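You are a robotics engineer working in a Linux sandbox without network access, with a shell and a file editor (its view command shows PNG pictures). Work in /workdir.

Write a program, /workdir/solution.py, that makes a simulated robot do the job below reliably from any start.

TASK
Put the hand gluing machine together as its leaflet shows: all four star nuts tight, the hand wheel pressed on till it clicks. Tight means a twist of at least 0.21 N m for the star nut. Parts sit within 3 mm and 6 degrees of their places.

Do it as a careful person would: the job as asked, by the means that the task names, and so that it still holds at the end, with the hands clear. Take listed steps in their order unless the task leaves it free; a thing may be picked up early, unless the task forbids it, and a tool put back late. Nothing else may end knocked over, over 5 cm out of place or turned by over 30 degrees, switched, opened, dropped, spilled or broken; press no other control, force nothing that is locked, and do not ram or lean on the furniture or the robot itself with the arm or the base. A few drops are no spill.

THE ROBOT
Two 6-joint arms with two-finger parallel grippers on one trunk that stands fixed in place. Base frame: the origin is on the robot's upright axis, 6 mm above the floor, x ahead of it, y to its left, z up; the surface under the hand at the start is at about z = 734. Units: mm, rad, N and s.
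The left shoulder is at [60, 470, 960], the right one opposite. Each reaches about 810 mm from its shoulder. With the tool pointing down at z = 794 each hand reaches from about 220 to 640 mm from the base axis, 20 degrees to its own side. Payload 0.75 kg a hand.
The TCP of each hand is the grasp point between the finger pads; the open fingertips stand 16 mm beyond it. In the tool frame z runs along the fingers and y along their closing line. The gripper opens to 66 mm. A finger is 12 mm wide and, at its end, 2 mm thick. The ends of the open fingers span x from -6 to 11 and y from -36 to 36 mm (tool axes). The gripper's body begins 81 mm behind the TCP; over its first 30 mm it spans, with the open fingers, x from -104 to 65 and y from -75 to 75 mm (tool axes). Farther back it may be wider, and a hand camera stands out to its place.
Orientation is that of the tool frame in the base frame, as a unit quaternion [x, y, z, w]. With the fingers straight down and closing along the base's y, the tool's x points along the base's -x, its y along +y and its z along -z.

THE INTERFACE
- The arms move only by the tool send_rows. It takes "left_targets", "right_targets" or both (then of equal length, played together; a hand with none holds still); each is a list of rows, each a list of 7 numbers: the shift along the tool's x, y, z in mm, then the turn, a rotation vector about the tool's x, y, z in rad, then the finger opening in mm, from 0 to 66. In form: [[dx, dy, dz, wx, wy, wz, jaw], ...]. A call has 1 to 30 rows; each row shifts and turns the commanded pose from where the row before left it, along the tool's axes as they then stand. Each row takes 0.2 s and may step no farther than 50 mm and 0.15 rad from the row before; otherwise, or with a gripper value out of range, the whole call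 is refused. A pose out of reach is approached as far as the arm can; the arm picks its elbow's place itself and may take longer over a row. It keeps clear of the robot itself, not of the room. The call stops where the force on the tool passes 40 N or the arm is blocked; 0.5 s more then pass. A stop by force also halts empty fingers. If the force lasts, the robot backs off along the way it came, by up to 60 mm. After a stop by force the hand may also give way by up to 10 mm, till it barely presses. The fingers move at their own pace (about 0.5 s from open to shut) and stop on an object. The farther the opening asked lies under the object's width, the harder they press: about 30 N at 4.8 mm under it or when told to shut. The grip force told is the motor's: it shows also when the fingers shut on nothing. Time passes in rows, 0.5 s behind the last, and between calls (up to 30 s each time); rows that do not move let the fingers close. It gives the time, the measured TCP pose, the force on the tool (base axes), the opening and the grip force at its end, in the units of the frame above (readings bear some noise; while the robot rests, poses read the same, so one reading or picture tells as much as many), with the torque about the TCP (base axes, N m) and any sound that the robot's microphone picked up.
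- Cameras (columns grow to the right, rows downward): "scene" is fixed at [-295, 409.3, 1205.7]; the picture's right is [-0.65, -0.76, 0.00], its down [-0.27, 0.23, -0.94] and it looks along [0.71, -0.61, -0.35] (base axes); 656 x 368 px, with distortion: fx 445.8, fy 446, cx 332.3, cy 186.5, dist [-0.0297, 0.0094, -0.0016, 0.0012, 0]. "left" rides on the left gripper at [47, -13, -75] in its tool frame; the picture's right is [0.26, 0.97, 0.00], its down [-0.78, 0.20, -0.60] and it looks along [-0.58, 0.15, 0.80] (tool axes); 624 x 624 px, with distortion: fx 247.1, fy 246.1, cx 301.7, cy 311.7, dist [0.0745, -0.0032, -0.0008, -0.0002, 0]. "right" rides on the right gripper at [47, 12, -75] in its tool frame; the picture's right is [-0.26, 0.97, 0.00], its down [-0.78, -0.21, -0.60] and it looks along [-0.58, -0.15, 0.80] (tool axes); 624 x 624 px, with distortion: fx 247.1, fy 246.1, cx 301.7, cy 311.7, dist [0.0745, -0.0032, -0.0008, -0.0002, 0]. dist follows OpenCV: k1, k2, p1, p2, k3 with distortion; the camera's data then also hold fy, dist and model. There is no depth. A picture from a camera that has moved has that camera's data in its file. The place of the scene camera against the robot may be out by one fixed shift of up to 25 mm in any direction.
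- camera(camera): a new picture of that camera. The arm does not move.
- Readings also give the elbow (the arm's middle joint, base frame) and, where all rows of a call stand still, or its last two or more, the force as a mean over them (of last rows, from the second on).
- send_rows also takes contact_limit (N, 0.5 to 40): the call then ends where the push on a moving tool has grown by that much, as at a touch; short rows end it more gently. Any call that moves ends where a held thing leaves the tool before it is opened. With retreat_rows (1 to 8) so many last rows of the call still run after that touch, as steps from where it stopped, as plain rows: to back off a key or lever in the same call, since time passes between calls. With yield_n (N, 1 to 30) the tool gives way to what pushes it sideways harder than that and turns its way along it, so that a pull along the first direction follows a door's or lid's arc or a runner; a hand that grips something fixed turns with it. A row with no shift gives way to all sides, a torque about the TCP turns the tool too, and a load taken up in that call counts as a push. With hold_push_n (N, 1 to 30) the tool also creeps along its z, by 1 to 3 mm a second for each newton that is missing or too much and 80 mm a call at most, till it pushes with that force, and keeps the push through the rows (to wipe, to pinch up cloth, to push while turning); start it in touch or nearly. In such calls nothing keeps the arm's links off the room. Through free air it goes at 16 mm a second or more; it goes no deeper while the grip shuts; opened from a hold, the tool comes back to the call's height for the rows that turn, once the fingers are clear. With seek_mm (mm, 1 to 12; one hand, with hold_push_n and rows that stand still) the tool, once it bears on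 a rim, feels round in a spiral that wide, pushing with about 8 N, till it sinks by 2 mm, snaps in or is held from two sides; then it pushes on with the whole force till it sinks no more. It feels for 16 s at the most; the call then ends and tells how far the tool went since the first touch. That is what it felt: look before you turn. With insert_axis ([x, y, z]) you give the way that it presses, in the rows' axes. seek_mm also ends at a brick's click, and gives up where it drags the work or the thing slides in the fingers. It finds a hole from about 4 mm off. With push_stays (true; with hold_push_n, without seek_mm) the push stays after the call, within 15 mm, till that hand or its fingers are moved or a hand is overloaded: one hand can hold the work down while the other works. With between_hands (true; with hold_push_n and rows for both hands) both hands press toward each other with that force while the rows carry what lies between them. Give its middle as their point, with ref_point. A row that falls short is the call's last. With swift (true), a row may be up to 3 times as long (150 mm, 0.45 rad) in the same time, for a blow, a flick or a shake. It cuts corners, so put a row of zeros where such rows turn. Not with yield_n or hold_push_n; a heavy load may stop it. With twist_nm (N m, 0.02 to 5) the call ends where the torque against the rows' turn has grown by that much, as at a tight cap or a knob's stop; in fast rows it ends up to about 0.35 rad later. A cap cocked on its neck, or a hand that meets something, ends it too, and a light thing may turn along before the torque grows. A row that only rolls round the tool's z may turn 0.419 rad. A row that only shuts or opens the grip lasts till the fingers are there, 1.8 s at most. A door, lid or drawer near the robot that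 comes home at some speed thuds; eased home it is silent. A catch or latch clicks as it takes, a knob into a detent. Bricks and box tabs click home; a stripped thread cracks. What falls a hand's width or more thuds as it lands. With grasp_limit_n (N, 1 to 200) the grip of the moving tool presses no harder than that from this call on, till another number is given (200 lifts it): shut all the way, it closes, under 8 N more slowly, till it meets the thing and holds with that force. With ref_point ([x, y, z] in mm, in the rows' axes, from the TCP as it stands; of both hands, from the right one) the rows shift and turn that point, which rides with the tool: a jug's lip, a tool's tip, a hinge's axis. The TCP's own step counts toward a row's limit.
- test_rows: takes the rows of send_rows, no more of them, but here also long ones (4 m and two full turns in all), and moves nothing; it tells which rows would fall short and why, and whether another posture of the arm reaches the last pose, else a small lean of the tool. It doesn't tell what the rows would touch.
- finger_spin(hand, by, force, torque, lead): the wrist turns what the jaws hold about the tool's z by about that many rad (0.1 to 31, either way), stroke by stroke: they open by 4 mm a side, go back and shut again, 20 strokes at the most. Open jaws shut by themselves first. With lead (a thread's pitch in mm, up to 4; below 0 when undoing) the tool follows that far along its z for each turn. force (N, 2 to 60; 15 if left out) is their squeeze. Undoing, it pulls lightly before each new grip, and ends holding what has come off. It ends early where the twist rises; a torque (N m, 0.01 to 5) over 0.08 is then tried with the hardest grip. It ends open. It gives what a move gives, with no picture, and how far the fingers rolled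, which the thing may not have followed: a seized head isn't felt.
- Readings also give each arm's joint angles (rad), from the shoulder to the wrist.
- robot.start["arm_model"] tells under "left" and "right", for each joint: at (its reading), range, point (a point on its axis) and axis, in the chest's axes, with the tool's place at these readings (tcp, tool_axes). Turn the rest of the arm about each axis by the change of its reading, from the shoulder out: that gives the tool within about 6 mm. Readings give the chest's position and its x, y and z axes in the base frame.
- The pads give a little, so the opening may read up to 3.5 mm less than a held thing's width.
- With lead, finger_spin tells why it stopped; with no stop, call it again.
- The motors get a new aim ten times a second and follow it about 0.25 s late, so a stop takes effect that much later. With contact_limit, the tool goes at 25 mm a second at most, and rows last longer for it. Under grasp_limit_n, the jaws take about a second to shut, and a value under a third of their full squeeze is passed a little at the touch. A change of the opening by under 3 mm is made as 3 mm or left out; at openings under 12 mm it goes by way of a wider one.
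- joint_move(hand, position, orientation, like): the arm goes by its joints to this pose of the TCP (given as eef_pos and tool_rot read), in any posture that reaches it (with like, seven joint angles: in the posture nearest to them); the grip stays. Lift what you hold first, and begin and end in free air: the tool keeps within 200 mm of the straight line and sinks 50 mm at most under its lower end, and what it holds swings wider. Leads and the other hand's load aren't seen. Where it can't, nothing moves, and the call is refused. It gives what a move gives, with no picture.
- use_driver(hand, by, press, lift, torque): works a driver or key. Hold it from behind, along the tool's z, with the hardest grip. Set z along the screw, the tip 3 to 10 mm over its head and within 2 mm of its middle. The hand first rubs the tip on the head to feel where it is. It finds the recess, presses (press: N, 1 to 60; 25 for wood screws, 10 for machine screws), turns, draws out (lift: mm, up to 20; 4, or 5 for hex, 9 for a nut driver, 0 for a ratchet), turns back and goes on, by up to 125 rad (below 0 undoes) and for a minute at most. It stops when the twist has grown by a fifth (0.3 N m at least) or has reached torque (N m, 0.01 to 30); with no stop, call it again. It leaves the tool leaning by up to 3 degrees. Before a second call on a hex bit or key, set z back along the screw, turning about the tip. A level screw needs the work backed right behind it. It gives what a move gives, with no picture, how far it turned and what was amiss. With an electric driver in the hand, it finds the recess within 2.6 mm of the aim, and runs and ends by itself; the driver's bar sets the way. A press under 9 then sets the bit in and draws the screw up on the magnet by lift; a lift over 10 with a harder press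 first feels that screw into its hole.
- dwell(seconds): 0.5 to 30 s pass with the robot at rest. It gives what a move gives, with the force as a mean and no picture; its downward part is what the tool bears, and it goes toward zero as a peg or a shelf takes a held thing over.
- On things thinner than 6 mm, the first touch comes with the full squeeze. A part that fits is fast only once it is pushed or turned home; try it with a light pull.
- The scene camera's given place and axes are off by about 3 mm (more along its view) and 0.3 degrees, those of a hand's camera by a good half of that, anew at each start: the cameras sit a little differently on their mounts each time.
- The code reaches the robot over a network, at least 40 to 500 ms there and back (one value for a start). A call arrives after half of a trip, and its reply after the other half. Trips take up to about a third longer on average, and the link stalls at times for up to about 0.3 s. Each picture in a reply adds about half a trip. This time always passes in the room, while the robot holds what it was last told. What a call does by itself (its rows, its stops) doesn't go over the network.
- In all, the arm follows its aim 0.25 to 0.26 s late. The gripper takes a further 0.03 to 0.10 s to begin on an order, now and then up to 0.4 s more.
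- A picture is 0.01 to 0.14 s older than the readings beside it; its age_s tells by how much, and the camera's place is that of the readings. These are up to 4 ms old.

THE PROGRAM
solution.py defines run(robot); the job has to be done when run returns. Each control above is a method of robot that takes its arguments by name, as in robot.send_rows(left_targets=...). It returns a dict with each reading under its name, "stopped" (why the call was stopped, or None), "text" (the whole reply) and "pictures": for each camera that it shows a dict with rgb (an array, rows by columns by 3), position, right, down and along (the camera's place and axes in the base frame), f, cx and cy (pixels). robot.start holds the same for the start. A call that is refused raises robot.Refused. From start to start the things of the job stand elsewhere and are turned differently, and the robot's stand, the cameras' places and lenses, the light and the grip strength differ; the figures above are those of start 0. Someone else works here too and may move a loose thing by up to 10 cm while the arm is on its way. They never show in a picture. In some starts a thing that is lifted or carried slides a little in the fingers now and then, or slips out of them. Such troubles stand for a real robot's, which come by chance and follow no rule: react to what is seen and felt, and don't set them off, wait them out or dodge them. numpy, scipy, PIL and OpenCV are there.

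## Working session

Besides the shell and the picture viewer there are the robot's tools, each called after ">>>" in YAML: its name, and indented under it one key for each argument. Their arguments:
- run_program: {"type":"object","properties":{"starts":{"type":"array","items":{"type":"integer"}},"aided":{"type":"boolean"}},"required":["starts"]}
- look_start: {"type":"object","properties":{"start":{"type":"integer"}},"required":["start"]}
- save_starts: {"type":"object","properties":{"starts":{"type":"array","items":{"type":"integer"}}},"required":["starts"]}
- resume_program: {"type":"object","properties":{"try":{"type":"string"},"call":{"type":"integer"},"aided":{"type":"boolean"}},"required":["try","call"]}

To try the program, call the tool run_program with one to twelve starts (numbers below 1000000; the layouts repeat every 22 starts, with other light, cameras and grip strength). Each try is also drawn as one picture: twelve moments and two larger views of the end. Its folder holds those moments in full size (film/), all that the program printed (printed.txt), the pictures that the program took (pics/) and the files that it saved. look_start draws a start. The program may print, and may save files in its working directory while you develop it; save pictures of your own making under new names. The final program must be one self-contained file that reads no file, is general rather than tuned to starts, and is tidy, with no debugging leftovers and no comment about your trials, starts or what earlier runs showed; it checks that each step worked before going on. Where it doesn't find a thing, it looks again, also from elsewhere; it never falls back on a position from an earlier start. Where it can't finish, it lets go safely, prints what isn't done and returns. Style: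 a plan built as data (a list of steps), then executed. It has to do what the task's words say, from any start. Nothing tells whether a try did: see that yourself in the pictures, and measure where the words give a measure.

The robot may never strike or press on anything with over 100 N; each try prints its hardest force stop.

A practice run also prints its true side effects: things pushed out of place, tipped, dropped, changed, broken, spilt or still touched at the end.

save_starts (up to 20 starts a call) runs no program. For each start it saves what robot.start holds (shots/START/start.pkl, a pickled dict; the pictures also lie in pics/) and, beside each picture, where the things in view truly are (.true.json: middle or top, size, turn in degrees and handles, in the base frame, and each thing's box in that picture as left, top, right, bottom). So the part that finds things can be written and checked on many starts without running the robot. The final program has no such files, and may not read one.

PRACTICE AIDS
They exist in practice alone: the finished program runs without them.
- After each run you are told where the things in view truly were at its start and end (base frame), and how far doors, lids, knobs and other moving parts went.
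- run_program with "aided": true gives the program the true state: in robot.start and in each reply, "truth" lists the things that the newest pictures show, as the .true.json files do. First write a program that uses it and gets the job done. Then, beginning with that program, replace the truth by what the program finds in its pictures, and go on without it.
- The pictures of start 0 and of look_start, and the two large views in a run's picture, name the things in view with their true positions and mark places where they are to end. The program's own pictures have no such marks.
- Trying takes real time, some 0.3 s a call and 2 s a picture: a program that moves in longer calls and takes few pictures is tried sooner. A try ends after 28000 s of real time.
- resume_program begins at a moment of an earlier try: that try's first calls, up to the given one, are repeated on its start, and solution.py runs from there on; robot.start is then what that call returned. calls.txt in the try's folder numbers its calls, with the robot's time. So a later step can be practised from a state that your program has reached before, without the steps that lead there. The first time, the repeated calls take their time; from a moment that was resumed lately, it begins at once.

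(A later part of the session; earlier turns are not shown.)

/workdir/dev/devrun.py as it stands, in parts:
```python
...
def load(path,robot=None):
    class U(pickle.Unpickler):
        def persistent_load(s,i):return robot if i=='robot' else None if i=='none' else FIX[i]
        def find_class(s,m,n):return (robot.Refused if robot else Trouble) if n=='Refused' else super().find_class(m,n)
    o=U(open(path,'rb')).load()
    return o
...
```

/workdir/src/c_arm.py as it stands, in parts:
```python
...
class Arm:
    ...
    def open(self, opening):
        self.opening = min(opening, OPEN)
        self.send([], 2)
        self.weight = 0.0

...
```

```bash
cd /workdir; cat src/h_work.py
```

```text
from g_plan import *
# ---------------------------------------------------------------- handling parts

def show(*a):  #DEV
    for f in SHOW: f(*a)  #DEV
SHOW = []  #DEV
def mm(v): return v * [1, 1, 1, 1 / DEG, 1 / DEG, 1 / DEG]  #DEV
PADS = np.array([3.5, 0, 9])                        # the middle of the finger pads, in the tool's axes
TIPS = np.array([4.5, 0, 16])                       # and that of the fingertips
SNUG = np.array([2, 0.7, 2, 0.015, 0.06, 0.015])    # the slack in the pose of a part that is pinched squarely,
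SLID = np.array([7, 0.7, 7, 0.02, 0.35, 0.02])      # of one that has slid in the fingers,
ASKEW = np.array([6, 2, 6, 0.3, 0.3, 0.4])          # and of one that is held anyhow
LEAD = 0.2                  # how far a nut sinks per rad
NOTCH = np.pi / NUT.folds   # the turn after which the fingers fit a nut again
TIGHT = 0.39                # the twist, as read with the wrist's friction, that leaves a nut well over 0.21 N m


class Worker(Arm):
    """An arm that picks parts up, measures them in its fingers, puts them in place and drives them home."""

    def __init__(self, robot, name):
        super().__init__(robot, name)
        self.bench = None
        self.load = None        # the part in the fingers,
        self.held = np.eye(4)   # its pose in the tool's axes,
        self.hold_width = 0.0   # and the opening at which it was last seen there
        self.way_out = []       # at a seat, the load's poses from that seat back into free air

    def travel(self, tool):
        """Takes the hand, with what it holds, over everything to a pose."""
        points = hand_points(max(self.width, self.opening) + 3)
        if self.load:
            points = np.vstack([points, apply(self.held, thinned(self.load.kind.shape.cloud, 8))])
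        goal, room = self.chain.inverse(tool)
        if room < -0.2:
            raise Trouble(f"the {self.name} arm does not reach")
        if abs(goal - self.goal).max() > 0.02:
            across, down = route(self.chain, self.bench.terrain(), self.goal, goal, points)
            self.regain_aim()
            self.follow(self.paced(across, 38), rest=1)
            if len(down) > 1:
                self.follow(self.paced(down, 22), rest=1)

    def relax(self, rest=0):
        """Stops pressing on whatever the hand touches."""
        with contextlib.suppress(Stopped):
            self.follow([self.angles], free=False, rest=rest)

    def rise(self, height):
        self.follow(self.paced([self.angles, raised(self.chain, self.angles, height, leaning=True)], 12))

    def hold(self):
        """The present hold on the part, as the only one of a set of grasps."""
        return Grasps(inv(self.held)[None], np.array([self.width]), np.zeros(1))

    def holding(self):
        """Whether the fingers still have their load: they have hardly moved, or nothing else is near them."""
        alone = self.bench.terrain().clearance(self.tool[None], hand_points(self.width))[0] >= 8
        return self.width > min(self.hold_width / 2, 2) and (alone or abs(self.width - self.hold_width) < 3)

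    def tool_for(self, place):
        """The tool's pose that has the held part at a pose in free air, or as nearly as the arm reaches."""
        return self.chain.leaning(place @ inv(self.held))

    def measure(self, thing, pictures):
        """Refines the pose of a loose part."""
        shape = thing.kind.shape
        slack = np.array([6, 6, 2, 0.01, 0.01, 0.15])
        place, score = fit(shape, thing.pose, pictures, slack, screens=self.bench.screens(thing), reach=4)
        log("   measure", thing.kind.name, mm(difference(place, thing.pose)), "%.2f" % score)  #DEV
        show("measure", pictures[-1], [(shape, place)], score)  #DEV
        if score < thing.kind.proof:
            raise self.bench.lose(thing, "is not where it was")
        thing.pose = place

    def measure_load(self, picture, slack=SLID):
        """Finds the pose of the part in the fingers, also where it has slid; returns whether it was seen."""
        kind, axes, screens = self.load.kind, picture.tool @ pose(PADS), self.bench.screens()
        shape, prior = kind.shape, picture.tool @ self.held
        guesses = scattered(shape, np.array([prior] * 3000), slack, axes, np.random.default_rng(0))
        guesses = [prior, *guesses[:5], *self.bench.likeliest(kind, [picture], guesses, slack / np.repeat([7, 0.35], 3), axes)[:5]]
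        fits = [fit(shape, prior, [picture], SNUG, axes, screens), best_fit(shape, guesses, [picture], slack, axes, screens, prior=prior)]
        snug, slid = (support(shape, found, [picture], screens) for found in fits)
        place, score = fits[int(slid > 1.12 * snug and fits[1][1] > fits[0][1] + 0.02)]
        log("   in hand", mm(difference(inv(picture.tool) @ place, self.held)), "%.2f" % score, "WIDE %.2f" % fits[0][1] if score != fits[0][1] else "")  #DEV
        show("inhand", picture, [(shape, place)], score)  #DEV
        if score < 0.6:
            self.send([], 2)
        if not self.holding():
            raise Trouble(f"the {kind.name} has slipped out of the fingers")
        if score > 0.42:
            self.held, self.hold_width = inv(picture.tool) @ place, self.width
        return score > 0.42

    def sighted_frame(self, picture, frame, point):
        """The machine's frame as this arm sees it from near a point of it."""
        screens = self.bench.screens()[1:] + ([(self.load.kind.shape, picture.tool @ self.held)] if self.load else [])
        slack = np.array([3, 3, 3, 0.005, 0.005, 0.005])
        place, score = fit(FRAME, frame, [picture], slack, frame @ pose(point), screens)
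        log("   frame", mm(difference(inv(frame) @ place @ pose(point), pose(point))), "%.2f" % score)  #DEV
        show("frame", picture, [(FRAME, place)] + screens[-1:], score)  #DEV
        return place if score > 0.3 else frame

    def close_in(self, move):
        """Brings the open fingers round a part under the camera's eye."""
        thing, grasp, width = move.thing, move.grasp.tools, move.grasp.widths
        thing.pose = move.origin
        tool = thing.pose @ grasp
        roomy = self.bench.terrain(thing).clearance(tool[None], hand_points(width + 18))[0] >= 5
        self.opening = min(width + (18 if roomy and abs(tool[2, 1]) < 0.1 else PICK_SPARE), OPEN)
        rim = apply(thing.pose, thing.kind.shape.corners)[:, 2].max() - apply(tool, hand_points(self.opening))[:, 2].min()
        above = (min(rim, 25) + 4) * Z
        self.travel(shifted(tool, above + 20 * Z))
        pictures = [self.picture()]
        self.measure(thing, pictures)
        self.line(shifted(thing.pose @ grasp, above))
        self.measure(thing, pictures + [self.picture()])
        tool = thing.pose @ grasp
        self.settle(shifted(tool, above), PADS, (1.5, 1.5, 3))
        self.line(tool, 10)
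        self.settle(tool, PADS, (1, 1, 1.2), 3)
        if norm(apply(self.tool, PADS) - apply(tool, PADS)) > 6:
            raise Trouble(f"the fingers did not get round the {thing.kind.name}")

    def pick(self, move):
        """Pinches a part and lifts it clear."""
        thing, grasp = move.thing, move.grasp
        self.close_in(move)
        slip = difference(inv(thing.pose @ grasp.tools) @ self.tool, np.eye(4))
        if grasp.rough:
            self.shut(5)
        self.shut(thing.kind.grip)
        log("   gripped", self.width, grasp.widths, mm(slip))  #DEV
        if not (self.width > 4 if grasp.rough else max(grasp.widths - 4.5, 1) < self.width < grasp.widths + 3):
            raise self.bench.lose(thing, "was missed by the fingers")
        self.bench.things.remove(thing)
        self.load, self.hold_width, thing.clicked, self.sounds = thing, self.width, False, ""
        self.held = inv(grasp.tools @ pose(slip[:3] * [1, 0, 1], slip[3:] * Y))
        if grasp.rough:
            self.held = shifted(self.held, -Y * apply(self.held, thing.kind.shape.middle) * (thing.kind is not BAR))
        under_platform = PLATFORM[:, 0].max() + 6 - apply(thing.pose, thing.kind.shape.corners)[:, 0].min()
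        if under_platform > 0:
            self.line(shifted(self.tool, (under_platform, 0, 1.5)), 6, free=False)
        before, self.weight = self.tool, thing.kind.weight
        self.line(shifted(before, 35 * Z), 10)
        if self.weight and self.tool[2, 3] < before[2, 3] + 10:
            self.chain.strength -= 0.5
            self.line(before, free=False)
            self.let_go(thing.pose, PICK_SPARE, 45)
            raise Trouble(f"the {thing.kind.name} is too heavy at this reach")
        self.measure_load(self.picture(), ASKEW if grasp.rough else SLID)

    def let_go(self, place, spare, height):
        """Leaves the held part at a pose, and lifts the hand."""
        self.load.pose = place
        self.bench.things.append(self.load)
        self.load, self.way_out = None, []
        self.relax()
        self.open(self.width + spare)
        self.rise(height)

    def back_off(self):
        """After trouble, frees the hand and lifts it."""
        self.relax(rest=3)
        way_out, self.way_out = self.way_out, []
        if self.load and not self.holding():
            self.load.pose = way_out[0] if way_out else self.tool @ self.held
            self.bench.missing.append(self.load)
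            self.load = None
        if not self.load and not self.opening:
            self.open(self.width + PICK_SPARE)
        for place in way_out[1:] if self.load else ():
            self.line(self.tool_for(place), 8, free=False)
        self.rise(30)

    def advance(self, target, way, speed=5):
        """Moves the held part to a pose against `way`; returns by how much something keeps it back."""
        self.line(target @ inv(self.held), speed, free=False)
        lag = self.miss()[:3] @ way
        if lag < 2:
            self.learn()
        return lag

    def set_down(self, move):
        """Sets the held part down on the bench."""
        thing = self.load
        self.travel(shifted(move.target, 35 * Z) @ inv(self.held))
        self.measure_load(self.picture())
        above = shifted(move.target, 6 * Z) @ inv(self.held)
        self.line(above)
        self.settle(above, self.held[:3, 3], (2, 2, 2))
        for depth in (1, 4, 7):
            if self.advance(shifted(move.target, -depth * Z), Z) > 1.5:
                break
        self.let_go(shifted(move.target, difference(self.tool @ self.held, move.target)[:3] * [1, 1, 0]), PICK_SPARE + 3, 45)
        self.measure(thing, [self.picture()])

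    def line_up(self, move):
        """Brings the held part just before the mouth of its seat; returns the seat as seen from this arm."""
        frame, step = self.bench.frame, move.step
        seat, way, aside = inv(frame) @ move.target, np.array(step.way), step.aside * X
        stops = [step.start * way + aside, max(step.entry + 12, move.mouth + 4) * way + aside, (move.mouth + 4) * way]
        self.travel(self.tool_for(frame @ shifted(seat, stops[0])))
        for ahead in (stops, []):
            picture = self.picture()
            if not (self.measure_load(picture) and self.can_place(move)):
                raise Trouble(f"the {step.kind.name} has slid too far in the fingers")
            frame = self.sighted_frame(picture, frame, step.seat + step.entry * way)
            self.way_out = [frame @ shifted(seat, stop) for stop in (step.drops[0] * way, *stops[::-1])]
            for stop in ahead:
                self.line(self.tool_for(frame @ shifted(seat, stop)), 12)
        return frame @ seat

    def can_place(self, move):
        """Whether the hand, holding the part as it does now, still has reach and room to put it in its place."""
        slide = norm(apply(self.held @ move.grasp.tools, HAND_CORNERS) - HAND_CORNERS).max()
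        last = shifted(move.target, move.drop * (self.bench.way(move.step) if move.step else Z))[None]
        return slide < 9 or holds(self.chain, self.bench.terrain(), last, self.hold(), RELEASE_SPARE, Z).min() < move.cost + 4

    def insert(self, move, target):
        """Feeds the held part in till it can be let go, feeling round for the way where it sticks."""
        def height():
            return (apply(self.tool, self.held[:3, 3]) - target[:3, 3]) @ way

        step, way, end = move.step, self.bench.way(move.step), move.drop
        across = np.linalg.svd(way[None])[2][1:]
        for n, radius in enumerate([0, *np.linspace(1.2, 3.5, 11)]):
            nudged = shifted(target, radius * np.array([np.cos(2.4 * n), np.sin(2.4 * n)]) @ across)
            if height() > step.entry - 3.5:
                poised = shifted(nudged, np.clip(height(), move.mouth + 2, move.mouth + 4) * way)
                self.settle(poised @ inv(self.held), self.held[:3, 3], 0.6 + 1.4 * abs(way))
            lag, gain = 2 * (n > 0), np.inf
            for k in range(20):
                if height() < end + 1.2 or (lag > 3.5 and gain < 1.5):
                    break
                before, stride = height(), 16 if k and lag < 2 else 7.5
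                lag = self.advance(shifted(nudged, max(before - stride, end - 2.5) * way), way, stride / 2)
                gain = before - height()
                log("    insert %d" % n, "lag %.1f at %.1f" % (lag, height()), mm(difference(inv(target) @ self.tool @ self.held, np.eye(4))))  #DEV
            if height() < (end + 2.2 if n < 3 else max(end + 4, step.caught)):
                return
        raise Trouble(f"the {step.kind.name} stuck on its way in")

    def put_in(self, move):
        """Feeds the held part into its seat and lets go."""
        step, target = move.step, self.line_up(move)
        self.insert(move, target)
        if step.play < 2 or move.drop > step.entry - 3:
            self.settle(shifted(target, max(move.drop, 1) * Z) @ inv(self.held), self.held[:3, 3], (0.8, 0.7, 1.5), 4)
        self.listen(move.thing)
        self.let_go(shifted(move.target, step.drops[0] * self.bench.way(step)), move.grasp.widths - self.width + RELEASE_SPARE, 30)

    def screw(self, move):
        """Runs a nut down its stud, stroke by stroke, and tightens it."""
        def posture(angle, height):
            return self.chain.inverse(shifted(seat, height * Z) @ pose(turn=-angle * Z) @ move.grasp.tools)[0]

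        def stroke(first, last, height, sinking=0.0):
            shares = np.linspace(0, 1, int(abs(last - first) / 0.28) + 2)[1:]
            return [posture(first + share * (last - first), max(height - share * sinking, -1.5)) for share in shares]

        self.close_in(move)
        seat = pose(move.thing.pose[:3, 3] - move.drop * Z, heading(move.thing.pose[:3, 0]) * Z)
        first, last = self.sweep(posture, move.thing)
        angle, height, wanted = 0.0, move.drop, TIGHT
        while height > -move.step.drops[0]:
            self.shut(15 if height > 0 else FULL_GRIP)
            if self.width < move.grasp.widths - 6:
                raise Trouble("the fingers missed the star nut")
            before, turn, twist = self.tool, last - angle, 0.0
            try:
                self.follow(stroke(angle, last, height - 2, LEAD * turn), free=False, twist_nm=0.15)
            except Stopped:
                turn = wrap(-heading((self.tool @ inv(before))[:3, 0]) - 2.9) + 2.9
                twist = self.tighten(seat)
            log("   turn done %.1f h %.1f twist %.2f" % (turn, height, twist), self.reply[self.name + "_wrist_torque"], self.width)  #DEV
            self.relax()
            self.open(TURNING_OPENING)
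            if twist > wanted:
                move.thing.pose = move.target
                return self.rise(30)
            height, wanted = height - LEAD * max(turn, 0.4), wanted - 0.03 * (twist > 0.27)
            self.follow(stroke(angle + turn, first, max(height, 0.5)))
            self.settle(self.chain.forward(posture(first, max(height, 0.5))), inv(move.grasp.tools)[:3, 3], (1.6, 1.6, 2), 3)
            angle = first
        raise Trouble("the star nut did not come tight")

    def sweep(self, posture, nut):
        """The angles between which the hand can turn a nut, with room left at the end to tighten it."""
        angles = np.arange(-26, 27) * NOTCH / 2
        q = np.array([posture(angle, 2) for angle in angles])
        fine = np.isfinite(ease(self.chain, self.chain.forward(q), self.bench.table)[1])
        fine &= self.bench.terrain(nut).arm_clearance(self.chain, q, hand_points(TURNING_OPENING)) > 0
        fine[26] = True
        joined = fine[1:] & fine[:-1] & (abs(np.diff(q, axis=0)).max(1) < 0.8)
        back, forth = np.cumprod(joined[25::-1]).sum(), np.cumprod(joined[26:]).sum()
        log("   sweep", back, forth)  #DEV
        if back // 2 * 2 + forth < 3:
            raise Trouble("the hand cannot turn the star nut")
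        return -(back // 2) * NOTCH, (forth - 1) * NOTCH / 2

    def tighten(self, seat):
        """Twists the held nut on in small steps with the full grip; returns the twist that was reached."""
        self.shut()
        tool, axis, twists, reached = self.tool, pose(seat[:3, 3]), [0.0], 0.0
        with contextlib.suppress(Stopped):
            for angle in 0.035 * np.arange(1, 16):
                self.follow([self.chain.inverse(axis @ pose(turn=-angle * Z) @ inv(axis) @ tool)[0]], free=False)
                twists.append(self.reply[self.name + "_wrist_torque"][2])
                reached = max(reached, np.mean(twists[-2:]))
                log("   tighten %.2f twist %.2f lag %.0f" % (angle, twists[-1], self.miss()[5] * 1e3), self.width)  #DEV
                runs_free, slips = angle > 0.15 and max(twists) < 0.2, twists[-1] < reached - 0.12
                if reached > TIGHT or runs_free or slips or self.angles[5] * self.chain.sign > 2.99:
                    break
        return reached

    def listen(self, thing):
        """Notes whether the wheel has clicked home."""
        thing.clicked |= thing.kind is WHEEL and ("snap" in self.sounds or "click" in self.sounds)
        self.sounds = ""

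    def press(self, move):
        """Pushes the wheel along its shaft with the fingertips, harder and harder till it clicks."""
        thing, way = move.thing, self.bench.way(move.step)
        self.opening, self.sounds = move.grasp.widths, ""
        self.travel(shifted(move.origin, 14 * way) @ move.grasp.tools)
        tool = self.sighted_frame(self.picture(), self.bench.frame, move.step.seat) @ inv(self.bench.frame) @ move.target @ move.grasp.tools
        self.line(shifted(tool, (move.drop + 4) * way))
        self.settle(shifted(tool, (move.drop + 4) * way), PADS, (1.5, 1.5, 1.5), 3)
        with contextlib.suppress(Stopped):
            self.line(tool, 6, free=False)
            steered = tool
            for force in range(4, 41, 3):
                goal = self.chain.inverse(steered)[0] - self.give(self.angles, force * way)
                self.follow(np.linspace(self.goal, goal, 3)[1:], free=False)
                self.listen(thing)
                stray = apply(self.tool, TIPS) - apply(tool, TIPS)
                log("   press", force, inv(self.bench.frame)[:3, :3] @ stray, self.reply[self.name + "_force"], "%.0f" % norm(difference(self.aim, read_tool(self.reply, self.name))[:3]), thing.clicked)  #DEV
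                if thing.clicked or self.adrift or norm(stray) > move.drop + 12:
                    break
                steered = shifted(steered, (stray @ way * way - stray) / 2)
        self.relax()
        self.line(shifted(tool, (move.drop + 14) * way))
        self.rise(35)
        if not thing.clicked:
            raise Trouble("the hand wheel did not click")
        thing.pose = move.target
```

```bash
cd /workdir; cat src/i_job.py
```

```text
from h_work import *
# ---------------------------------------------------------------- the job

SURVEY = {  # places of the hand, with yaw, pitch and roll in degrees
    "left": [(300, 150, 1030, 135, -45, -15), (450, 250, 1030, 165, -30, 0), (450, 250, 1030, 180, -30, 15),
             (400, 50, 980, -165, -45, -15), (350, 200, 980, -90, -15, 15), (450, -50, 980, -75, 30, 15),
             (400, -50, 980, 105, -30, 0), (300, 200, 980, 0, -15, -30), (450, 300, 1030, 15, 0, -30)],
    "right": [(450, -400, 980, -75, -15, 30), (450, -250, 980, -105, -45, 0), (450, -100, 980, -75, 30, 15),
              (450, -500, 1000, 180, -30, -15), (400, -650, 980, -165, -45, 15), (350, -500, 1030, -135, -45, 15),
              (300, -650, 980, -150, -45, -15), (350, -600, 980, 15, -30, 0), (250, -650, 1030, -15, 30, 30),
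              (400, -650, 980, 105, -15, -30), (450, -150, 980, 120, -15, 0), (400, 0, 980, -150, -45, -15),
              (250, -200, 1030, -165, -45, 15), (300, -300, 980, 135, -30, -30), (300, -500, 980, 90, -45, 0)],
}


class Job:
    """Chooses and makes the moves that the steps need, with whichever arm is better placed."""

    def __init__(self, robot):
        self.workers = {worker.chain: worker for worker in (Worker(robot, name) for name in SURVEY)}
        self.rng = np.random.default_rng(0)
        self.mishaps = Trouble, ValueError, robot.Refused
        self.bench = None
        self.steps = list(PLAN)     # those still to be done
        self.worker = None          # the arm that moved last
        self.failed = []            # the moves of this step that went wrong

    def survey(self):
        """Pictures of the whole bench from high above it, by one arm after the other."""
        def go(worker, tool, rest):
            worker.follow(worker.paced(np.linspace(worker.goal, worker.nominal.inverse(tool)[0], 12), 38), rest=rest)

        pictures = []
        for worker, other in itertools.permutations(self.workers.values()):
            go(other, parked(other.chain), 0)
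            for view in np.array(SURVEY[worker.name]):
                go(worker, pose(view[:3], pointing_down(*view[3:] * DEG)), 3)
                pictures.append(worker.picture())
        return pictures

    def prepare(self):
        pictures = self.survey()
        self.bench = Bench(list(self.workers), pictures)
        for worker in self.workers.values():
            worker.bench = self.bench
            worker.read(worker.reply)
        self.bench.take_stock(pictures)

    def call(self, chain):
        """The arm that is to work next, once the other one is out of its way."""
        for other in self.workers.values():
            if other.chain is not chain and norm(difference(other.tool, parked(other.chain))[:3]) > 30:
                self.worker = other
                other.travel(parked(other.chain))
        self.worker = self.workers[chain]
        return self.worker

    def look_at(self, point, count, but=None):
        """So many pictures of a point from different sides, by the arm that is better placed."""
        _, chain, tools = min((viewpoints(self.bench, chain, point, count, self.rng, but) for chain in self.workers),
                              key=operator.itemgetter(0))
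        worker, pictures = self.call(chain), []
        for tool in tools:
            worker.travel(tool)
            if worker.opening < OPEN:
                worker.open(OPEN)
            pictures.append(worker.picture())
        return pictures

    def search(self, thing):
        """Looks for a part round where it was last seen, then all over the bench, and once more closely at what it finds."""
        bench, proof = self.bench, max(thing.kind.proof, 0.48)
        spots = grid((300, -600), (600, 301), 225.0, bench.table + 20).reshape(-1, 3)
        last = thing.middle - max(bench.terrain().rise(thing.middle[None], 13)[0] - 20, 0) * Z
        for spot in [last, *sorted(spots, key=lambda spot: norm(spot - last))]:
            place, score = bench.find_again(thing, self.look_at(spot, 5), spot, self.rng)
            found = Thing(thing.kind, place)
            log("SEARCH", thing.kind.name, spot, found.middle, place[2, :3] * 10, "%.2f %.2f" % (score, bench.ev))  #DEV
            if score > proof - 0.1 and (score < proof + 0.12 or norm(found.middle - spot) > 110):
                found.pose, score = bench.find_again(found, self.look_at(found.middle, 4), found.middle, self.rng)
                log("SEARCH2", found.middle, found.pose[2, :3] * 10, "%.2f %.2f" % (score, bench.ev))  #DEV
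            if score > proof:
                thing.pose = found.pose
                return thing
        raise Trouble(f"the {thing.kind.name} was not found")

    def needs(self, thing):
        """For each arm, the costs of fitting a part in the next step that takes its kind."""
        step = next(step for step in self.steps if step.kind is thing.kind)
        return {chain: seat_costs(chain, self.bench, thing, step) for chain in self.workers}

    def wary(self, ways):
        """Makes those ways of taking hold of a part cost more that are like one that has failed."""
        for picks, move in itertools.product(ways, self.failed):
            if move.chain is picks.chain and move.thing is picks.thing:
                picks.costs += 1.5 * likeness(move.thing.kind.turns[:, None] @ picks.grasps.tools, move.grasp.tools).max(0)
        return ways

    def picks(self, thing):
        return self.wary(picks_of(self.workers, self.bench.terrain(thing), thing))

    def staged(self, ways, avoid=None):
        needs = {chain: costs.min((0, 1)) for chain, costs in self.needs(ways[0].thing).items()}
        return staging(self.bench, ways, needs, self.rng, avoid)

    def clearing(self, tool, width, thing):
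        """The best move that takes a loose part other than this one from where the hand is to be."""
        hand = hand_shape(min(width + PICK_SPARE, OPEN))
        others = [other for other in self.bench.loose() if other is not thing
                  and hand.distance(apply(inv(tool) @ other.pose, other.kind.shape.cloud)).min() < 4]
        return min((self.staged(self.picks(other), tool[:3, 3]) for other in others), key=COST, default=NO_MOVE)

    def fetching(self, ways):
        """The best move that brings a part to a handier place, or first takes a neighbour out of its way."""
        thing, cost = ways[0].thing, min(map(COST, ways))
        if cost > AWKWARD:
            best = min(picks_of(self.workers, self.bench.bare_terrain(PLAN[:-len(self.steps)]), thing), key=COST)
            if best.cost + 3 < cost:
                origin, grasp = np.unravel_index(best.costs.argmin(), best.costs.shape)
                move = self.clearing(best.origins[origin] @ best.grasps.tools[grasp], best.grasps.widths[grasp], thing)
                if move.cost < cost + 8:
                    return move
        return self.staged(ways)

    def shut_in(self):
        """The loose parts that would be much harder to get at when their turn has come."""
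        def cost(steps):
            return min(map(COST, picks_of(self.workers, self.bench.bare_terrain(steps), thing)))

        for thing in self.bench.loose():
            later = cost(PLAN[:max(n for n, step in enumerate(PLAN) if step.kind is thing.kind)])
            if later > AWKWARD and later > cost(PLAN[:-len(self.steps)]) + 1:
                yield thing

    def choose(self, step):
        """The best next move for a step: one that fits its part, or one that prepares for that."""
        bench = self.bench
        for thing in self.shut_in() if step.shuts_in else ():
            if np.isfinite((move := self.fetching(self.picks(thing))).cost):
                return move
        things = list(filter(bench.on_machine, bench.loose(step.kind))) or bench.loose(step.kind)
        ways = sorted((self.picks(thing) for thing in things), key=lambda ways: min(map(COST, ways)))
        seats = self.needs(ways[0][0].thing)
        targets = np.array([bench.seat(step) @ step.kind.turns] * len(step.drops))
        move, drop = min((picks.best_move(seats[picks.chain], targets) for picks in itertools.chain(*ways)
                          if not picks.grasps.rough), key=lambda pair: pair[0].cost)
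        move.drop, move.step = step.drops[drop], step
        detour = 2 if step.kind.rolls < 3 else 6
        least = min(map(COST, ways[0])) + min(costs.min() for costs in seats.values())
        if move.cost >= min(least + detour + 1, 2 * AWKWARD):
            other = self.fetching(ways[0])
            if other.cost + detour < move.cost:
                return other
        return move

    def put_away(self, worker):
        """Sets down what an arm holds, as it holds it."""
        thing = worker.load
        thing.pose = worker.tool @ worker.held
        picks = Picks(worker.chain, thing, worker.hold(), thing.pose[None], np.zeros((1, 1)))
        move = self.staged([picks])
        worker.set_down(feasible(move if np.isfinite(move.cost) else unloading(self.bench, picks, self.rng)))

    def make(self, move):
        """Picks a part up and puts it where the move says."""
        worker = self.call(move.chain)
        log("MOVE", move.thing.kind.name, move.step and move.step.where, worker.name, "cost %.1f" % move.cost, "drop", move.drop, "rough" * move.grasp.rough, mm(difference(move.grasp.tools, pose(turn=pointing_down(0)))), "t", worker.reply["t"])  #DEV
        self.failed.append(move)
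        worker.pick(move)
        if move.grasp.rough or not worker.can_place(move):
            self.put_away(worker)
        elif move.step:
            worker.put_in(move)
        else:
            worker.set_down(move)
        self.failed.pop()

    def check_seat(self, thing, step, home):
        """Makes sure by pictures, if need be from several sides, that a part sits in its seat."""
        bench, kind, expected, pictures = self.bench, thing.kind, thing.pose, []
        slack = np.array([3, 3, 5, 0.05, 0.05 if kind.rolls < 20 else 1e-4, 0.05])
        spins = [pose(turn=n * np.pi / 3 / len(kind.turns) * np.array(step.way)) for n in range(6 if step.drive else 1)]
        shifts = np.arange(0, step.entry + 8, 4) - bench.misfit(thing, step)[:3] @ step.way
        for look in (lambda: [self.worker.picture()], lambda: self.look_at(apply(expected, kind.shape.middle), 3, thing)):
            for picture in look():
                picture.place(bench.frame @ inv(self.worker.sighted_frame(picture, bench.frame, step.seat)))
                pictures.append(picture)
            guesses = [shifted(expected, shift * bench.way(step)) @ spin
                       for shift in (shifts if len(pictures) > 1 or step.drive else [0]) for spin in spins]
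            thing.pose, score = best_fit(kind.shape, guesses, pictures, slack, expected, bench.screens(thing))
            log("   SEAT", kind.name, mm(bench.misfit(thing, step)), "%.2f" % score)  #DEV
            show("seat", pictures[-1], [(kind.shape, thing.pose)], score)  #DEV
            if score > kind.proof and bench.sits(thing, step, home):
                return
        if score > kind.proof:
            raise Trouble(f"the {kind.name} does not sit right")
        thing.pose = expected
        raise bench.lose(thing, "is not in its seat")

    def drive_home(self, thing, step):
        """Screws or presses a part home that has been put in the mouth of its seat."""
        picks = min(self.wary([drives(chain, self.bench, thing, step) for chain in self.workers]), key=COST)
        seat, grasp = np.unravel_index(picks.costs.argmin(), picks.costs.shape)
        seat, height = picks.origins[seat], self.bench.misfit(thing, step)[:3] @ step.way
        move = Move(picks.cost, picks.chain, thing, picks.grasps[grasp], shifted(seat, height * self.bench.way(step)), seat, height, step)
        log("DRIVE", thing.kind.name, self.workers[move.chain].name, "cost %.1f" % move.cost, "drop %.1f" % move.drop, mm(difference(move.grasp.tools, pose(turn=pointing_down(0)))))  #DEV
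        self.failed.append(feasible(move))
        getattr(self.call(move.chain), step.drive)(move)

    def progress(self, step):
        """Does the next thing that a step needs; returns whether the step is done."""
        bench = self.bench
        if not bench.loose(step.kind):
            bench.things.append(self.search(Thing(step.kind, bench.frame)))
        snap(step)  #DEV
        for thing in bench.loose(step.kind):
            if bench.sits(thing, step, home=False):
                self.check_seat(thing, step, home=thing.clicked)
                if step.drive and not thing.clicked:
                    self.drive_home(thing, step)
                    self.check_seat(thing, step, home=True)
                thing.pose, thing.fitted = bench.seat(step), True
                return True
        self.make(feasible(self.choose(step)))
        return False

    def recover(self):
        """Gets back to empty hands and known parts."""
        self.worker.back_off()
        if self.worker.load:
            self.worker.measure_load(self.worker.picture(), ASKEW)
            self.put_away(self.worker)
        while self.bench.missing:
            self.bench.things.append(self.search(self.bench.missing[0]))
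            self.bench.missing.pop(0)

    def carry_out(self, step):
        """Makes moves till the step's part sits in its seat."""
        self.failed, troubles, troubled = [], 0, False
        for _ in range(40):
            try:
                if troubled:
                    self.recover()
                    troubled = False
                if self.progress(step):
                    return
            except self.mishaps as trouble:
                print(f"{step.kind.name} {step.where}: {trouble}")
                log("TROUBLE", trouble); isinstance(trouble, Trouble) or __import__("traceback").print_exc()  #DEV
                troubles, troubled = troubles + 1, True
                if troubles > 9:
                    break
        raise Trouble("too many tries")

    def clear_away(self):
        """Lets go of anything that is still held, and takes both hands away from the work."""
        for worker in sorted(self.workers.values(), key=lambda worker: worker is not self.worker):
            for attempt in range(4):
                with contextlib.suppress(*self.mishaps):
                    if attempt or (self.steps and worker is self.worker):
                        worker.back_off()
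                    if worker.load:
                        self.put_away(worker)
                    worker.travel(parked(worker.chain))
                    break


def run(robot):
    job = Job(robot)
    HOOK[0] = job  #DEV
    try:
        job.prepare()
        while job.steps:
            job.carry_out(job.steps[0])
            job.steps.pop(0)
    except job.mishaps as trouble:
        print("Stopping:", trouble)
    if job.bench:
        job.clear_away()
    for step in job.steps:
        print(f"Not done: {step.kind.name} {step.where}")
    if not job.steps:
        print("The machine is put together.")
HOOK = [None, None]  #DEV
def snap(step): HOOK[1] and HOOK[1](step)  #DEV
```

```bash
cd /workdir; ls shots | tr '\n' ' '; cat dev/truths.py | head -40; cat > /tmp/e.py <<'E'
import json,glob,os,pickle,numpy as np
for s in sorted(map(int,os.listdir('/workdir/shots'))):
    th={}
    for f in glob.glob(f'/workdir/shots/{s}/pics/*.true.json'):
        for t in json.load(open(f))['things']:
            th[(t['name'],tuple(t.get('centre',t.get('top',[0,0,0]))))]=t
    c=np.array([k[1] for k in th])
    fr=[ (k[1],t['yaw']) for k,t in th.items() if 'frame' in k[0] or 'machine' in k[0]]
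    st=pickle.load(open(f'/workdir/shots/{s}/start.pkl','rb'))
    print(s,s%22,len(th),fr,'x',c[:,0].min(),c[:,0].max(),'y',c[:,1].min(),c[:,1].max(),st['pictures']['scene']['position'],st['left_eef_pos'],st['right_eef_pos'])
E
python /tmp/e.py
```

```text
0 1 10 100 101 102 103 104 105 106 107 108 109 11 110 111 112 113 114 115 116 117 118 119 12 13 14 15 16 17 18 19 2 20 21 22 23 3 4 44 5 6 7 8 9 import json,glob,collections
T={}
for s in list(range(24))+[44]:
    d={}
    for f in glob.glob(f'shots/{s}/pics/*.true.json'):
        for t in json.load(open(f))['things']:
            d[(t['name'],tuple(t.get('centre',t.get('top',[0]))))]=t
    T[s]=list(d.values())
if __name__=='__main__':
    by=collections.defaultdict(list)
    for s,ts in T.items():
        for t in ts: by[t['name']].append((s,t))
    for n,l in by.items():
        print(n,len(l),set(tuple(t['size']) for s,t in l), set(k for s,t in l for k in t))
        print('  ',' '.join(f"{s}:({t['centre'][0]:.0f},{t['centre'][1]:.0f},{t['centre'][2]:.0f};{t['yaw']:.0f})" for s,t in l if len(l)<30 or s<4))
        import numpy as np
        a=np.array([t['centre']+[t['yaw']] for s,t in l]); print('   range',a.min(0),a.max(0))
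0 0 16 [] x 253.0 572.0 y -542.0 192.0 [-295.   409.3 1205.7] [279.0, 81.0, 1069.9] [360.4, -211.6, 1021.6]
1 1 16 [] x 298.0 629.0 y -395.0 323.0 [-217.5  468.2 1320.8] [307.1, 176.9, 1110.5] [286.5, -46.2, 1069.4]
2 2 16 [] x 271.0 578.0 y -591.0 123.0 [-228.9  456.7 1238. ] [350.2, 51.0, 1024.6] [294.3, -197.0, 1098.9]
3 3 16 [] x 255.0 612.0 y -486.0 241.0 [ 438.4  739.4 1325.2] [279.6, 79.4, 1094.6] [306.2, -178.2, 1075.5]
4 4 16 [] x 300.0 636.0 y -537.0 135.0 [ 146.8  660.6 1193.2] [324.4, 142.0, 1025.6] [317.6, -156.3, 1061.4]
5 5 16 [] x 268.0 618.0 y -553.0 208.0 [ 232.5  725.4 1224.3] [281.5, 71.7, 1052.4] [372.6, -189.9, 1026.6]
6 6 16 [] x 300.0 624.0 y -462.0 309.0 [ 174.5  816.4 1190.3] [263.1, 124.0, 1102.2] [345.4, -77.7, 1029.8]
7 7 16 [] x 242.0 557.0 y -459.0 251.0 [ -29.9   57.7 2145.7] [303.8, 184.0, 1113.9] [324.1, -143.3, 1061.6]
8 8 16 [] x 296.0 631.0 y -577.0 155.0 [-157.   418.6 1242.8] [351.6, 46.7, 1017.2] [295.1, -196.1, 1101.9]
9 9 16 [] x 246.0 597.0 y -534.0 143.0 [  88.9  678.3 1238. ] [338.4, 105.0, 1025.6] [343.4, -238.3, 1026.7]
10 10 16 [] x 241.0 561.0 y -704.0 28.0 [  111.4 -1144.2  1300.8] [396.4, 470.2, 1091.3] [370.9, -392.4, 1095.3]
11 11 16 [] x 262.0 574.0 y -548.0 159.0 [   86.2 -1010.   1281.7] [284.8, 56.4, 1061.5] [376.5, -266.2, 1034.0]
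12 12 16 [] x 229.0 592.0 y -419.0 253.0 [-305.4  345.9 1283.9] [262.6, 122.8, 1083.3] [395.7, -470.5, 1079.9]
13 13 16 [] x 253.0 653.0 y -376.0 279.0 [ 197.7  757.4 1190.4] [316.2, 161.5, 1094.8] [332.2, -123.6, 1028.6]
14 14 16 [] x 315.0 603.0 y -629.0 106.0 [ 243.   559.1 1252. ] [346.0, 78.0, 1031.4] [287.9, -206.8, 1144.4]
15 15 16 [] x 288.0 646.0 y -581.0 99.0 [ 270.6  593.2 1175.7] [346.3, 74.0, 1021.5] [292.8, -199.6, 1111.9]
16 16 16 [] x 284.0 628.0 y -552.0 135.0 [ 217.   639.7 1176.1] [347.7, 68.1, 1027.6] [304.5, -181.0, 1070.9]
17 17 16 [] x 246.0 587.0 y -589.0 116.0 [ 168.4  655.2 1131.3] [288.4, 36.9, 1067.2] [334.3, -252.1, 1070.0]
18 18 16 [] x 145.0 582.0 y -595.0 41.0 [ 663.3  782.  1198.4] [188.2, 470.1, 913.7] [187.5, -469.9, 913.3]
19 19 16 [] x 272.0 565.0 y -493.0 188.0 [ -110.9 -1336.9  1208.8] [325.6, 139.6, 1034.0] [317.6, -157.8, 1034.5]
20 20 16 [] x 293.0 625.0 y -564.0 127.0 [ 124.6  640.3 1168.9] [289.8, 22.2, 1072.7] [397.6, -293.1, 1069.7]
21 21 16 [] x 317.0 678.0 y -636.0 26.0 [-210.2  200.5 1325.6] [289.8, 13.4, 1060.2] [302.6, -328.4, 1131.4]
22 0 16 [] x 253.0 572.0 y -542.0 192.0 [   52.1 -1002.8  1214. ] [279.5, 78.3, 1064.0] [353.2, -224.3, 1057.1]
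23 1 16 [] x 298.0 629.0 y -395.0 322.0 [-297.2  380.8 1288.1] [273.3, 225.1, 1138.2] [350.7, -48.9, 1030.2]
44 0 16 [] x 253.0 572.0 y -542.0 192.0 [ 190.7  657.3 1230. ] [280.4, 75.3, 1073.1] [320.6, -149.9, 1025.4]
100 12 16 [] x 225.0 592.0 y -419.0 253.0 [  74.4 -880.7 1158.6] [300.6, 187.8, 1088.1] [396.1, -470.4, 1084.4]
101 13 16 [] x 253.0 653.0 y -376.0 279.0 [  74.3  708.1 1214.1] [299.4, 190.9, 1113.1] [339.4, -101.9, 1034.3]
102 14 16 [] x 315.0 603.0 y -629.0 106.0 [ 196.5  581.4 1134.4] [351.1, 49.3, 1021.6] [414.3, -394.4, 1072.6]
103 15 16 [] x 236.0 594.0 y -432.0 248.0 [  55.3 1070.3 1208.3] [337.3, 248.1, 1108.1] [284.4, -58.5, 1097.9]
104 16 16 [] x 284.0 628.0 y -552.0 135.0 [ 222.4  606.1 1285.7] [279.8, 78.0, 1062.1] [366.7, -202.0, 1029.0]
105 17 16 [] x 246.0 587.0 y -589.0 116.0 [ 317.3  657.3 1198.6] [351.3, 49.5, 1034.0] [296.4, -295.9, 1159.3]
106 18 16 [] x 255.0 605.0 y -319.0 379.0 [ 152.2 -876.1 1244.6] [330.5, 351.5, 1079.4] [395.4, -470.0, 1035.8]
107 19 16 [] x 272.0 565.0 y -493.0 188.0 [-308.5  466.3 1205.2] [264.1, 120.0, 1075.2] [265.5, -118.2, 1096.3]
108 20 16 [] x 293.0 625.0 y -565.0 127.0 [-266.1  415.1 1163.1] [343.8, 84.8, 1027.2] [428.4, -377.4, 1079.1]
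109 21 16 [] x 288.0 649.0 y -438.0 224.0 [ -85.9 -817.2 1316.6] [363.6, 206.7, 1029.8] [343.3, -88.3, 1029.0]
110 0 16 [] x 299.0 618.0 y -595.0 138.0 [-191.3  443.7 1101.6] [288.5, 34.2, 1057.1] [312.1, -279.0, 1107.8]
111 1 16 [] x 298.0 629.0 y -395.0 322.0 [-321.5  427.  1126. ] [305.3, 179.2, 1091.9] [350.9, -45.5, 1026.2]
112 2 16 [] x 272.0 579.0 y -691.0 23.0 [ 240.7  566.8 1150.7] [289.6, 6.0, 1021.9] [365.5, -449.9, 1072.4]
113 3 16 [] x 255.0 612.0 y -486.0 241.0 [  78.1  753.3 1187.3] [330.9, 126.4, 1035.6] [331.7, -124.2, 1036.1]
114 4 16 [] x 300.0 636.0 y -537.0 135.0 [ 337.   709.1 1118.5] [279.2, 79.1, 1051.3] [327.5, -134.1, 1030.4]
115 5 16 [] x 268.0 618.0 y -553.0 208.0 [ 111.4  730.5 1101.6] [340.2, 99.9, 1030.6] [353.2, -223.6, 1031.0]
116 6 16 [] x 300.0 624.0 y -462.0 309.0 [  95.5 -905.2 1320.3] [408.8, 276.2, 1048.6] [277.7, -83.5, 1082.5]
117 7 16 [] x 292.0 606.0 y -453.0 258.0 [  94.1  701.3 1225.3] [321.4, 149.9, 1035.3] [331.0, -126.1, 1034.3]
118 8 16 [] x 284.0 618.0 y -776.0 -45.0 [ -166.9 -1045.4  1284.5] [290.2, -1.0, 1035.1] [303.0, -394.0, 1114.4]
119 9 16 [] x 246.0 597.0 y -534.0 143.0 [  64.7 1043.2 1235.3] [342.6, 91.4, 1017.8] [312.9, -166.0, 1095.8]
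```

>>> save_starts:
  starts: [48,120,121,122,123,124,125,126,127,128,129,130,131,132,133,134,135,136,137,138]

```text
shots/48: start.pkl, pics/000_scene.true.json, pics/000_right.true.json, pics/000_left.true.json
shots/120: start.pkl, pics/000_scene.true.json, pics/000_right.true.json, pics/000_left.true.json
shots/121: start.pkl, pics/000_scene.true.json, pics/000_right.true.json, pics/000_left.true.json
shots/122: start.pkl, pics/000_scene.true.json, pics/000_right.true.json, pics/000_left.true.json
shots/123: start.pkl, pics/000_scene.true.json, pics/000_right.true.json, pics/000_left.true.json
shots/124: start.pkl, pics/000_scene.true.json, pics/000_right.true.json, pics/000_left.true.json
shots/125: start.pkl, pics/000_scene.true.json, pics/000_right.true.json, pics/000_left.true.json
shots/126: start.pkl, pics/000_scene.true.json, pics/000_right.true.json, pics/000_left.true.json
shots/127: start.pkl, pics/000_scene.true.json, pics/000_right.true.json, pics/000_left.true.json
shots/128: start.pkl, pics/000_scene.true.json, pics/000_right.true.json, pics/000_left.true.json
shots/129: start.pkl, pics/000_scene.true.json, pics/000_right.true.json, pics/000_left.true.json
shots/130: start.pkl, pics/000_scene.true.json, pics/000_right.true.json, pics/000_left.true.json
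shots/131: start.pkl, pics/000_scene.true.json, pics/000_right.true.json, pics/000_left.true.json
shots/132: start.pkl, pics/000_scene.true.json, pics/000_right.true.json, pics/000_left.true.json
shots/133: start.pkl, pics/000_scene.true.json, pics/000_right.true.json, pics/000_left.true.json
shots/134: start.pkl, pics/000_scene.true.json, pics/000_right.true.json, pics/000_left.true.json
shots/135: start.pkl, pics/000_scene.true.json, pics/000_right.true.json, pics/000_left.true.json
shots/136: start.pkl, pics/000_scene.true.json, pics/000_right.true.json, pics/000_left.true.json
shots/137: start.pkl, pics/000_scene.true.json, pics/000_right.true.json, pics/000_left.true.json
shots/138: start.pkl, pics/000_scene.true.json, pics/000_right.true.json, pics/000_left.true.json
```

>>> save_starts:
  starts: [139,140,141,142,143,144,145,146,147,148,149,150,151,152,153,154,155,156,157,158]

```text
shots/139: start.pkl, pics/000_scene.true.json, pics/000_right.true.json, pics/000_left.true.json
shots/140: start.pkl, pics/000_scene.true.json, pics/000_right.true.json, pics/000_left.true.json
shots/141: start.pkl, pics/000_scene.true.json, pics/000_right.true.json, pics/000_left.true.json
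shots/142: start.pkl, pics/000_scene.true.json, pics/000_right.true.json, pics/000_left.true.json
shots/143: start.pkl, pics/000_scene.true.json, pics/000_right.true.json, pics/000_left.true.json
shots/144: start.pkl, pics/000_scene.true.json, pics/000_right.true.json, pics/000_left.true.json
shots/145: start.pkl, pics/000_scene.true.json, pics/000_right.true.json, pics/000_left.true.json
shots/146: start.pkl, pics/000_scene.true.json, pics/000_right.true.json, pics/000_left.true.json
shots/147: start.pkl, pics/000_scene.true.json, pics/000_right.true.json, pics/000_left.true.json
shots/148: start.pkl, pics/000_scene.true.json, pics/000_right.true.json, pics/000_left.true.json
shots/149: start.pkl, pics/000_scene.true.json, pics/000_right.true.json, pics/000_left.true.json
shots/150: start.pkl, pics/000_scene.true.json, pics/000_right.true.json, pics/000_left.true.json
shots/151: start.pkl, pics/000_scene.true.json, pics/000_right.true.json, pics/000_left.true.json
shots/152: start.pkl, pics/000_scene.true.json, pics/000_right.true.json, pics/000_left.true.json
shots/153: start.pkl, pics/000_scene.true.json, pics/000_right.true.json, pics/000_left.true.json
shots/154: start.pkl, pics/000_scene.true.json, pics/000_right.true.json, pics/000_left.true.json
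shots/155: start.pkl, pics/000_scene.true.json, pics/000_right.true.json, pics/000_left.true.json
shots/156: start.pkl, pics/000_scene.true.json, pics/000_right.true.json, pics/000_left.true.json
shots/157: start.pkl, pics/000_scene.true.json, pics/000_right.true.json, pics/000_left.true.json
shots/158: start.pkl, pics/000_scene.true.json, pics/000_right.true.json, pics/000_left.true.json
```

>>> save_starts:
  starts: [159,160,161,162,163,164,165,166,167,168,169,170,171,172,173,174,175,176,177,178]

```text
shots/159: start.pkl, pics/000_scene.true.json, pics/000_right.true.json, pics/000_left.true.json
shots/160: start.pkl, pics/000_scene.true.json, pics/000_right.true.json, pics/000_left.true.json
shots/161: start.pkl, pics/000_scene.true.json, pics/000_right.true.json, pics/000_left.true.json
shots/162: start.pkl, pics/000_scene.true.json, pics/000_right.true.json, pics/000_left.true.json
shots/163: start.pkl, pics/000_scene.true.json, pics/000_right.true.json, pics/000_left.true.json
shots/164: start.pkl, pics/000_scene.true.json, pics/000_right.true.json, pics/000_left.true.json
shots/165: start.pkl, pics/000_scene.true.json, pics/000_right.true.json, pics/000_left.true.json
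shots/166: start.pkl, pics/000_scene.true.json, pics/000_right.true.json, pics/000_left.true.json
shots/167: start.pkl, pics/000_scene.true.json, pics/000_right.true.json, pics/000_left.true.json
shots/168: start.pkl, pics/000_scene.true.json, pics/000_right.true.json, pics/000_left.true.json
shots/169: start.pkl, pics/000_scene.true.json, pics/000_right.true.json, pics/000_left.true.json
shots/170: start.pkl, pics/000_scene.true.json, pics/000_right.true.json, pics/000_left.true.json
shots/171: start.pkl, pics/000_scene.true.json, pics/000_right.true.json, pics/000_left.true.json
shots/172: start.pkl, pics/000_scene.true.json, pics/000_right.true.json, pics/000_left.true.json
shots/173: start.pkl, pics/000_scene.true.json, pics/000_right.true.json, pics/000_left.true.json
shots/174: start.pkl, pics/000_scene.true.json, pics/000_right.true.json, pics/000_left.true.json
shots/175: start.pkl, pics/000_scene.true.json, pics/000_right.true.json, pics/000_left.true.json
shots/176: start.pkl, pics/000_scene.true.json, pics/000_right.true.json, pics/000_left.true.json
shots/177: start.pkl, pics/000_scene.true.json, pics/000_right.true.json, pics/000_left.true.json
shots/178: start.pkl, pics/000_scene.true.json, pics/000_right.true.json, pics/000_left.true.json
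```

>>> save_starts:
  starts: [179,180,181,182,183,184,185,186,187,188,189,190,191,192,193,194,195,196,197,198]

```text
shots/179: start.pkl, pics/000_scene.true.json, pics/000_right.true.json, pics/000_left.true.json
shots/180: start.pkl, pics/000_scene.true.json, pics/000_right.true.json, pics/000_left.true.json
shots/181: start.pkl, pics/000_scene.true.json, pics/000_right.true.json, pics/000_left.true.json
shots/182: start.pkl, pics/000_scene.true.json, pics/000_right.true.json, pics/000_left.true.json
shots/183: start.pkl, pics/000_scene.true.json, pics/000_right.true.json, pics/000_left.true.json
shots/184: start.pkl, pics/000_scene.true.json, pics/000_right.true.json, pics/000_left.true.json
shots/185: start.pkl, pics/000_scene.true.json, pics/000_right.true.json, pics/000_left.true.json
shots/186: start.pkl, pics/000_scene.true.json, pics/000_right.true.json, pics/000_left.true.json
shots/187: start.pkl, pics/000_scene.true.json, pics/000_right.true.json, pics/000_left.true.json
shots/188: start.pkl, pics/000_scene.true.json, pics/000_right.true.json, pics/000_left.true.json
shots/189: start.pkl, pics/000_scene.true.json, pics/000_right.true.json, pics/000_left.true.json
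shots/190: start.pkl, pics/000_scene.true.json, pics/000_right.true.json, pics/000_left.true.json
shots/191: start.pkl, pics/000_scene.true.json, pics/000_right.true.json, pics/000_left.true.json
shots/192: start.pkl, pics/000_scene.true.json, pics/000_right.true.json, pics/000_left.true.json
shots/193: start.pkl, pics/000_scene.true.json, pics/000_right.true.json, pics/000_left.true.json
shots/194: start.pkl, pics/000_scene.true.json, pics/000_right.true.json, pics/000_left.true.json
shots/195: start.pkl, pics/000_scene.true.json, pics/000_right.true.json, pics/000_left.true.json
shots/196: start.pkl, pics/000_scene.true.json, pics/000_right.true.json, pics/000_left.true.json
shots/197: start.pkl, pics/000_scene.true.json, pics/000_right.true.json, pics/000_left.true.json
shots/198: start.pkl, pics/000_scene.true.json, pics/000_right.true.json, pics/000_left.true.json
```

>>> save_starts:
  starts: [199,200,201,202,203,204,205,206,207,208,209,210,211,212,213,214,215,216,217,218]

```text
shots/199: start.pkl, pics/000_scene.true.json, pics/000_right.true.json, pics/000_left.true.json
shots/200: start.pkl, pics/000_scene.true.json, pics/000_right.true.json, pics/000_left.true.json
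shots/201: start.pkl, pics/000_scene.true.json, pics/000_right.true.json, pics/000_left.true.json
shots/202: start.pkl, pics/000_scene.true.json, pics/000_right.true.json, pics/000_left.true.json
shots/203: start.pkl, pics/000_scene.true.json, pics/000_right.true.json, pics/000_left.true.json
shots/204: start.pkl, pics/000_scene.true.json, pics/000_right.true.json, pics/000_left.true.json
shots/205: start.pkl, pics/000_scene.true.json, pics/000_right.true.json, pics/000_left.true.json
shots/206: start.pkl, pics/000_scene.true.json, pics/000_right.true.json, pics/000_left.true.json
shots/207: start.pkl, pics/000_scene.true.json, pics/000_right.true.json, pics/000_left.true.json
shots/208: start.pkl, pics/000_scene.true.json, pics/000_right.true.json, pics/000_left.true.json
shots/209: start.pkl, pics/000_scene.true.json, pics/000_right.true.json, pics/000_left.true.json
shots/210: start.pkl, pics/000_scene.true.json, pics/000_right.true.json, pics/000_left.true.json
shots/211: start.pkl, pics/000_scene.true.json, pics/000_right.true.json, pics/000_left.true.json
shots/212: start.pkl, pics/000_scene.true.json, pics/000_right.true.json, pics/000_left.true.json
shots/213: start.pkl, pics/000_scene.true.json, pics/000_right.true.json, pics/000_left.true.json
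shots/214: start.pkl, pics/000_scene.true.json, pics/000_right.true.json, pics/000_left.true.json
shots/215: start.pkl, pics/000_scene.true.json, pics/000_right.true.json, pics/000_left.true.json
shots/216: start.pkl, pics/000_scene.true.json, pics/000_right.true.json, pics/000_left.true.json
shots/217: start.pkl, pics/000_scene.true.json, pics/000_right.true.json, pics/000_left.true.json
shots/218: start.pkl, pics/000_scene.true.json, pics/000_right.true.json, pics/000_left.true.json
```

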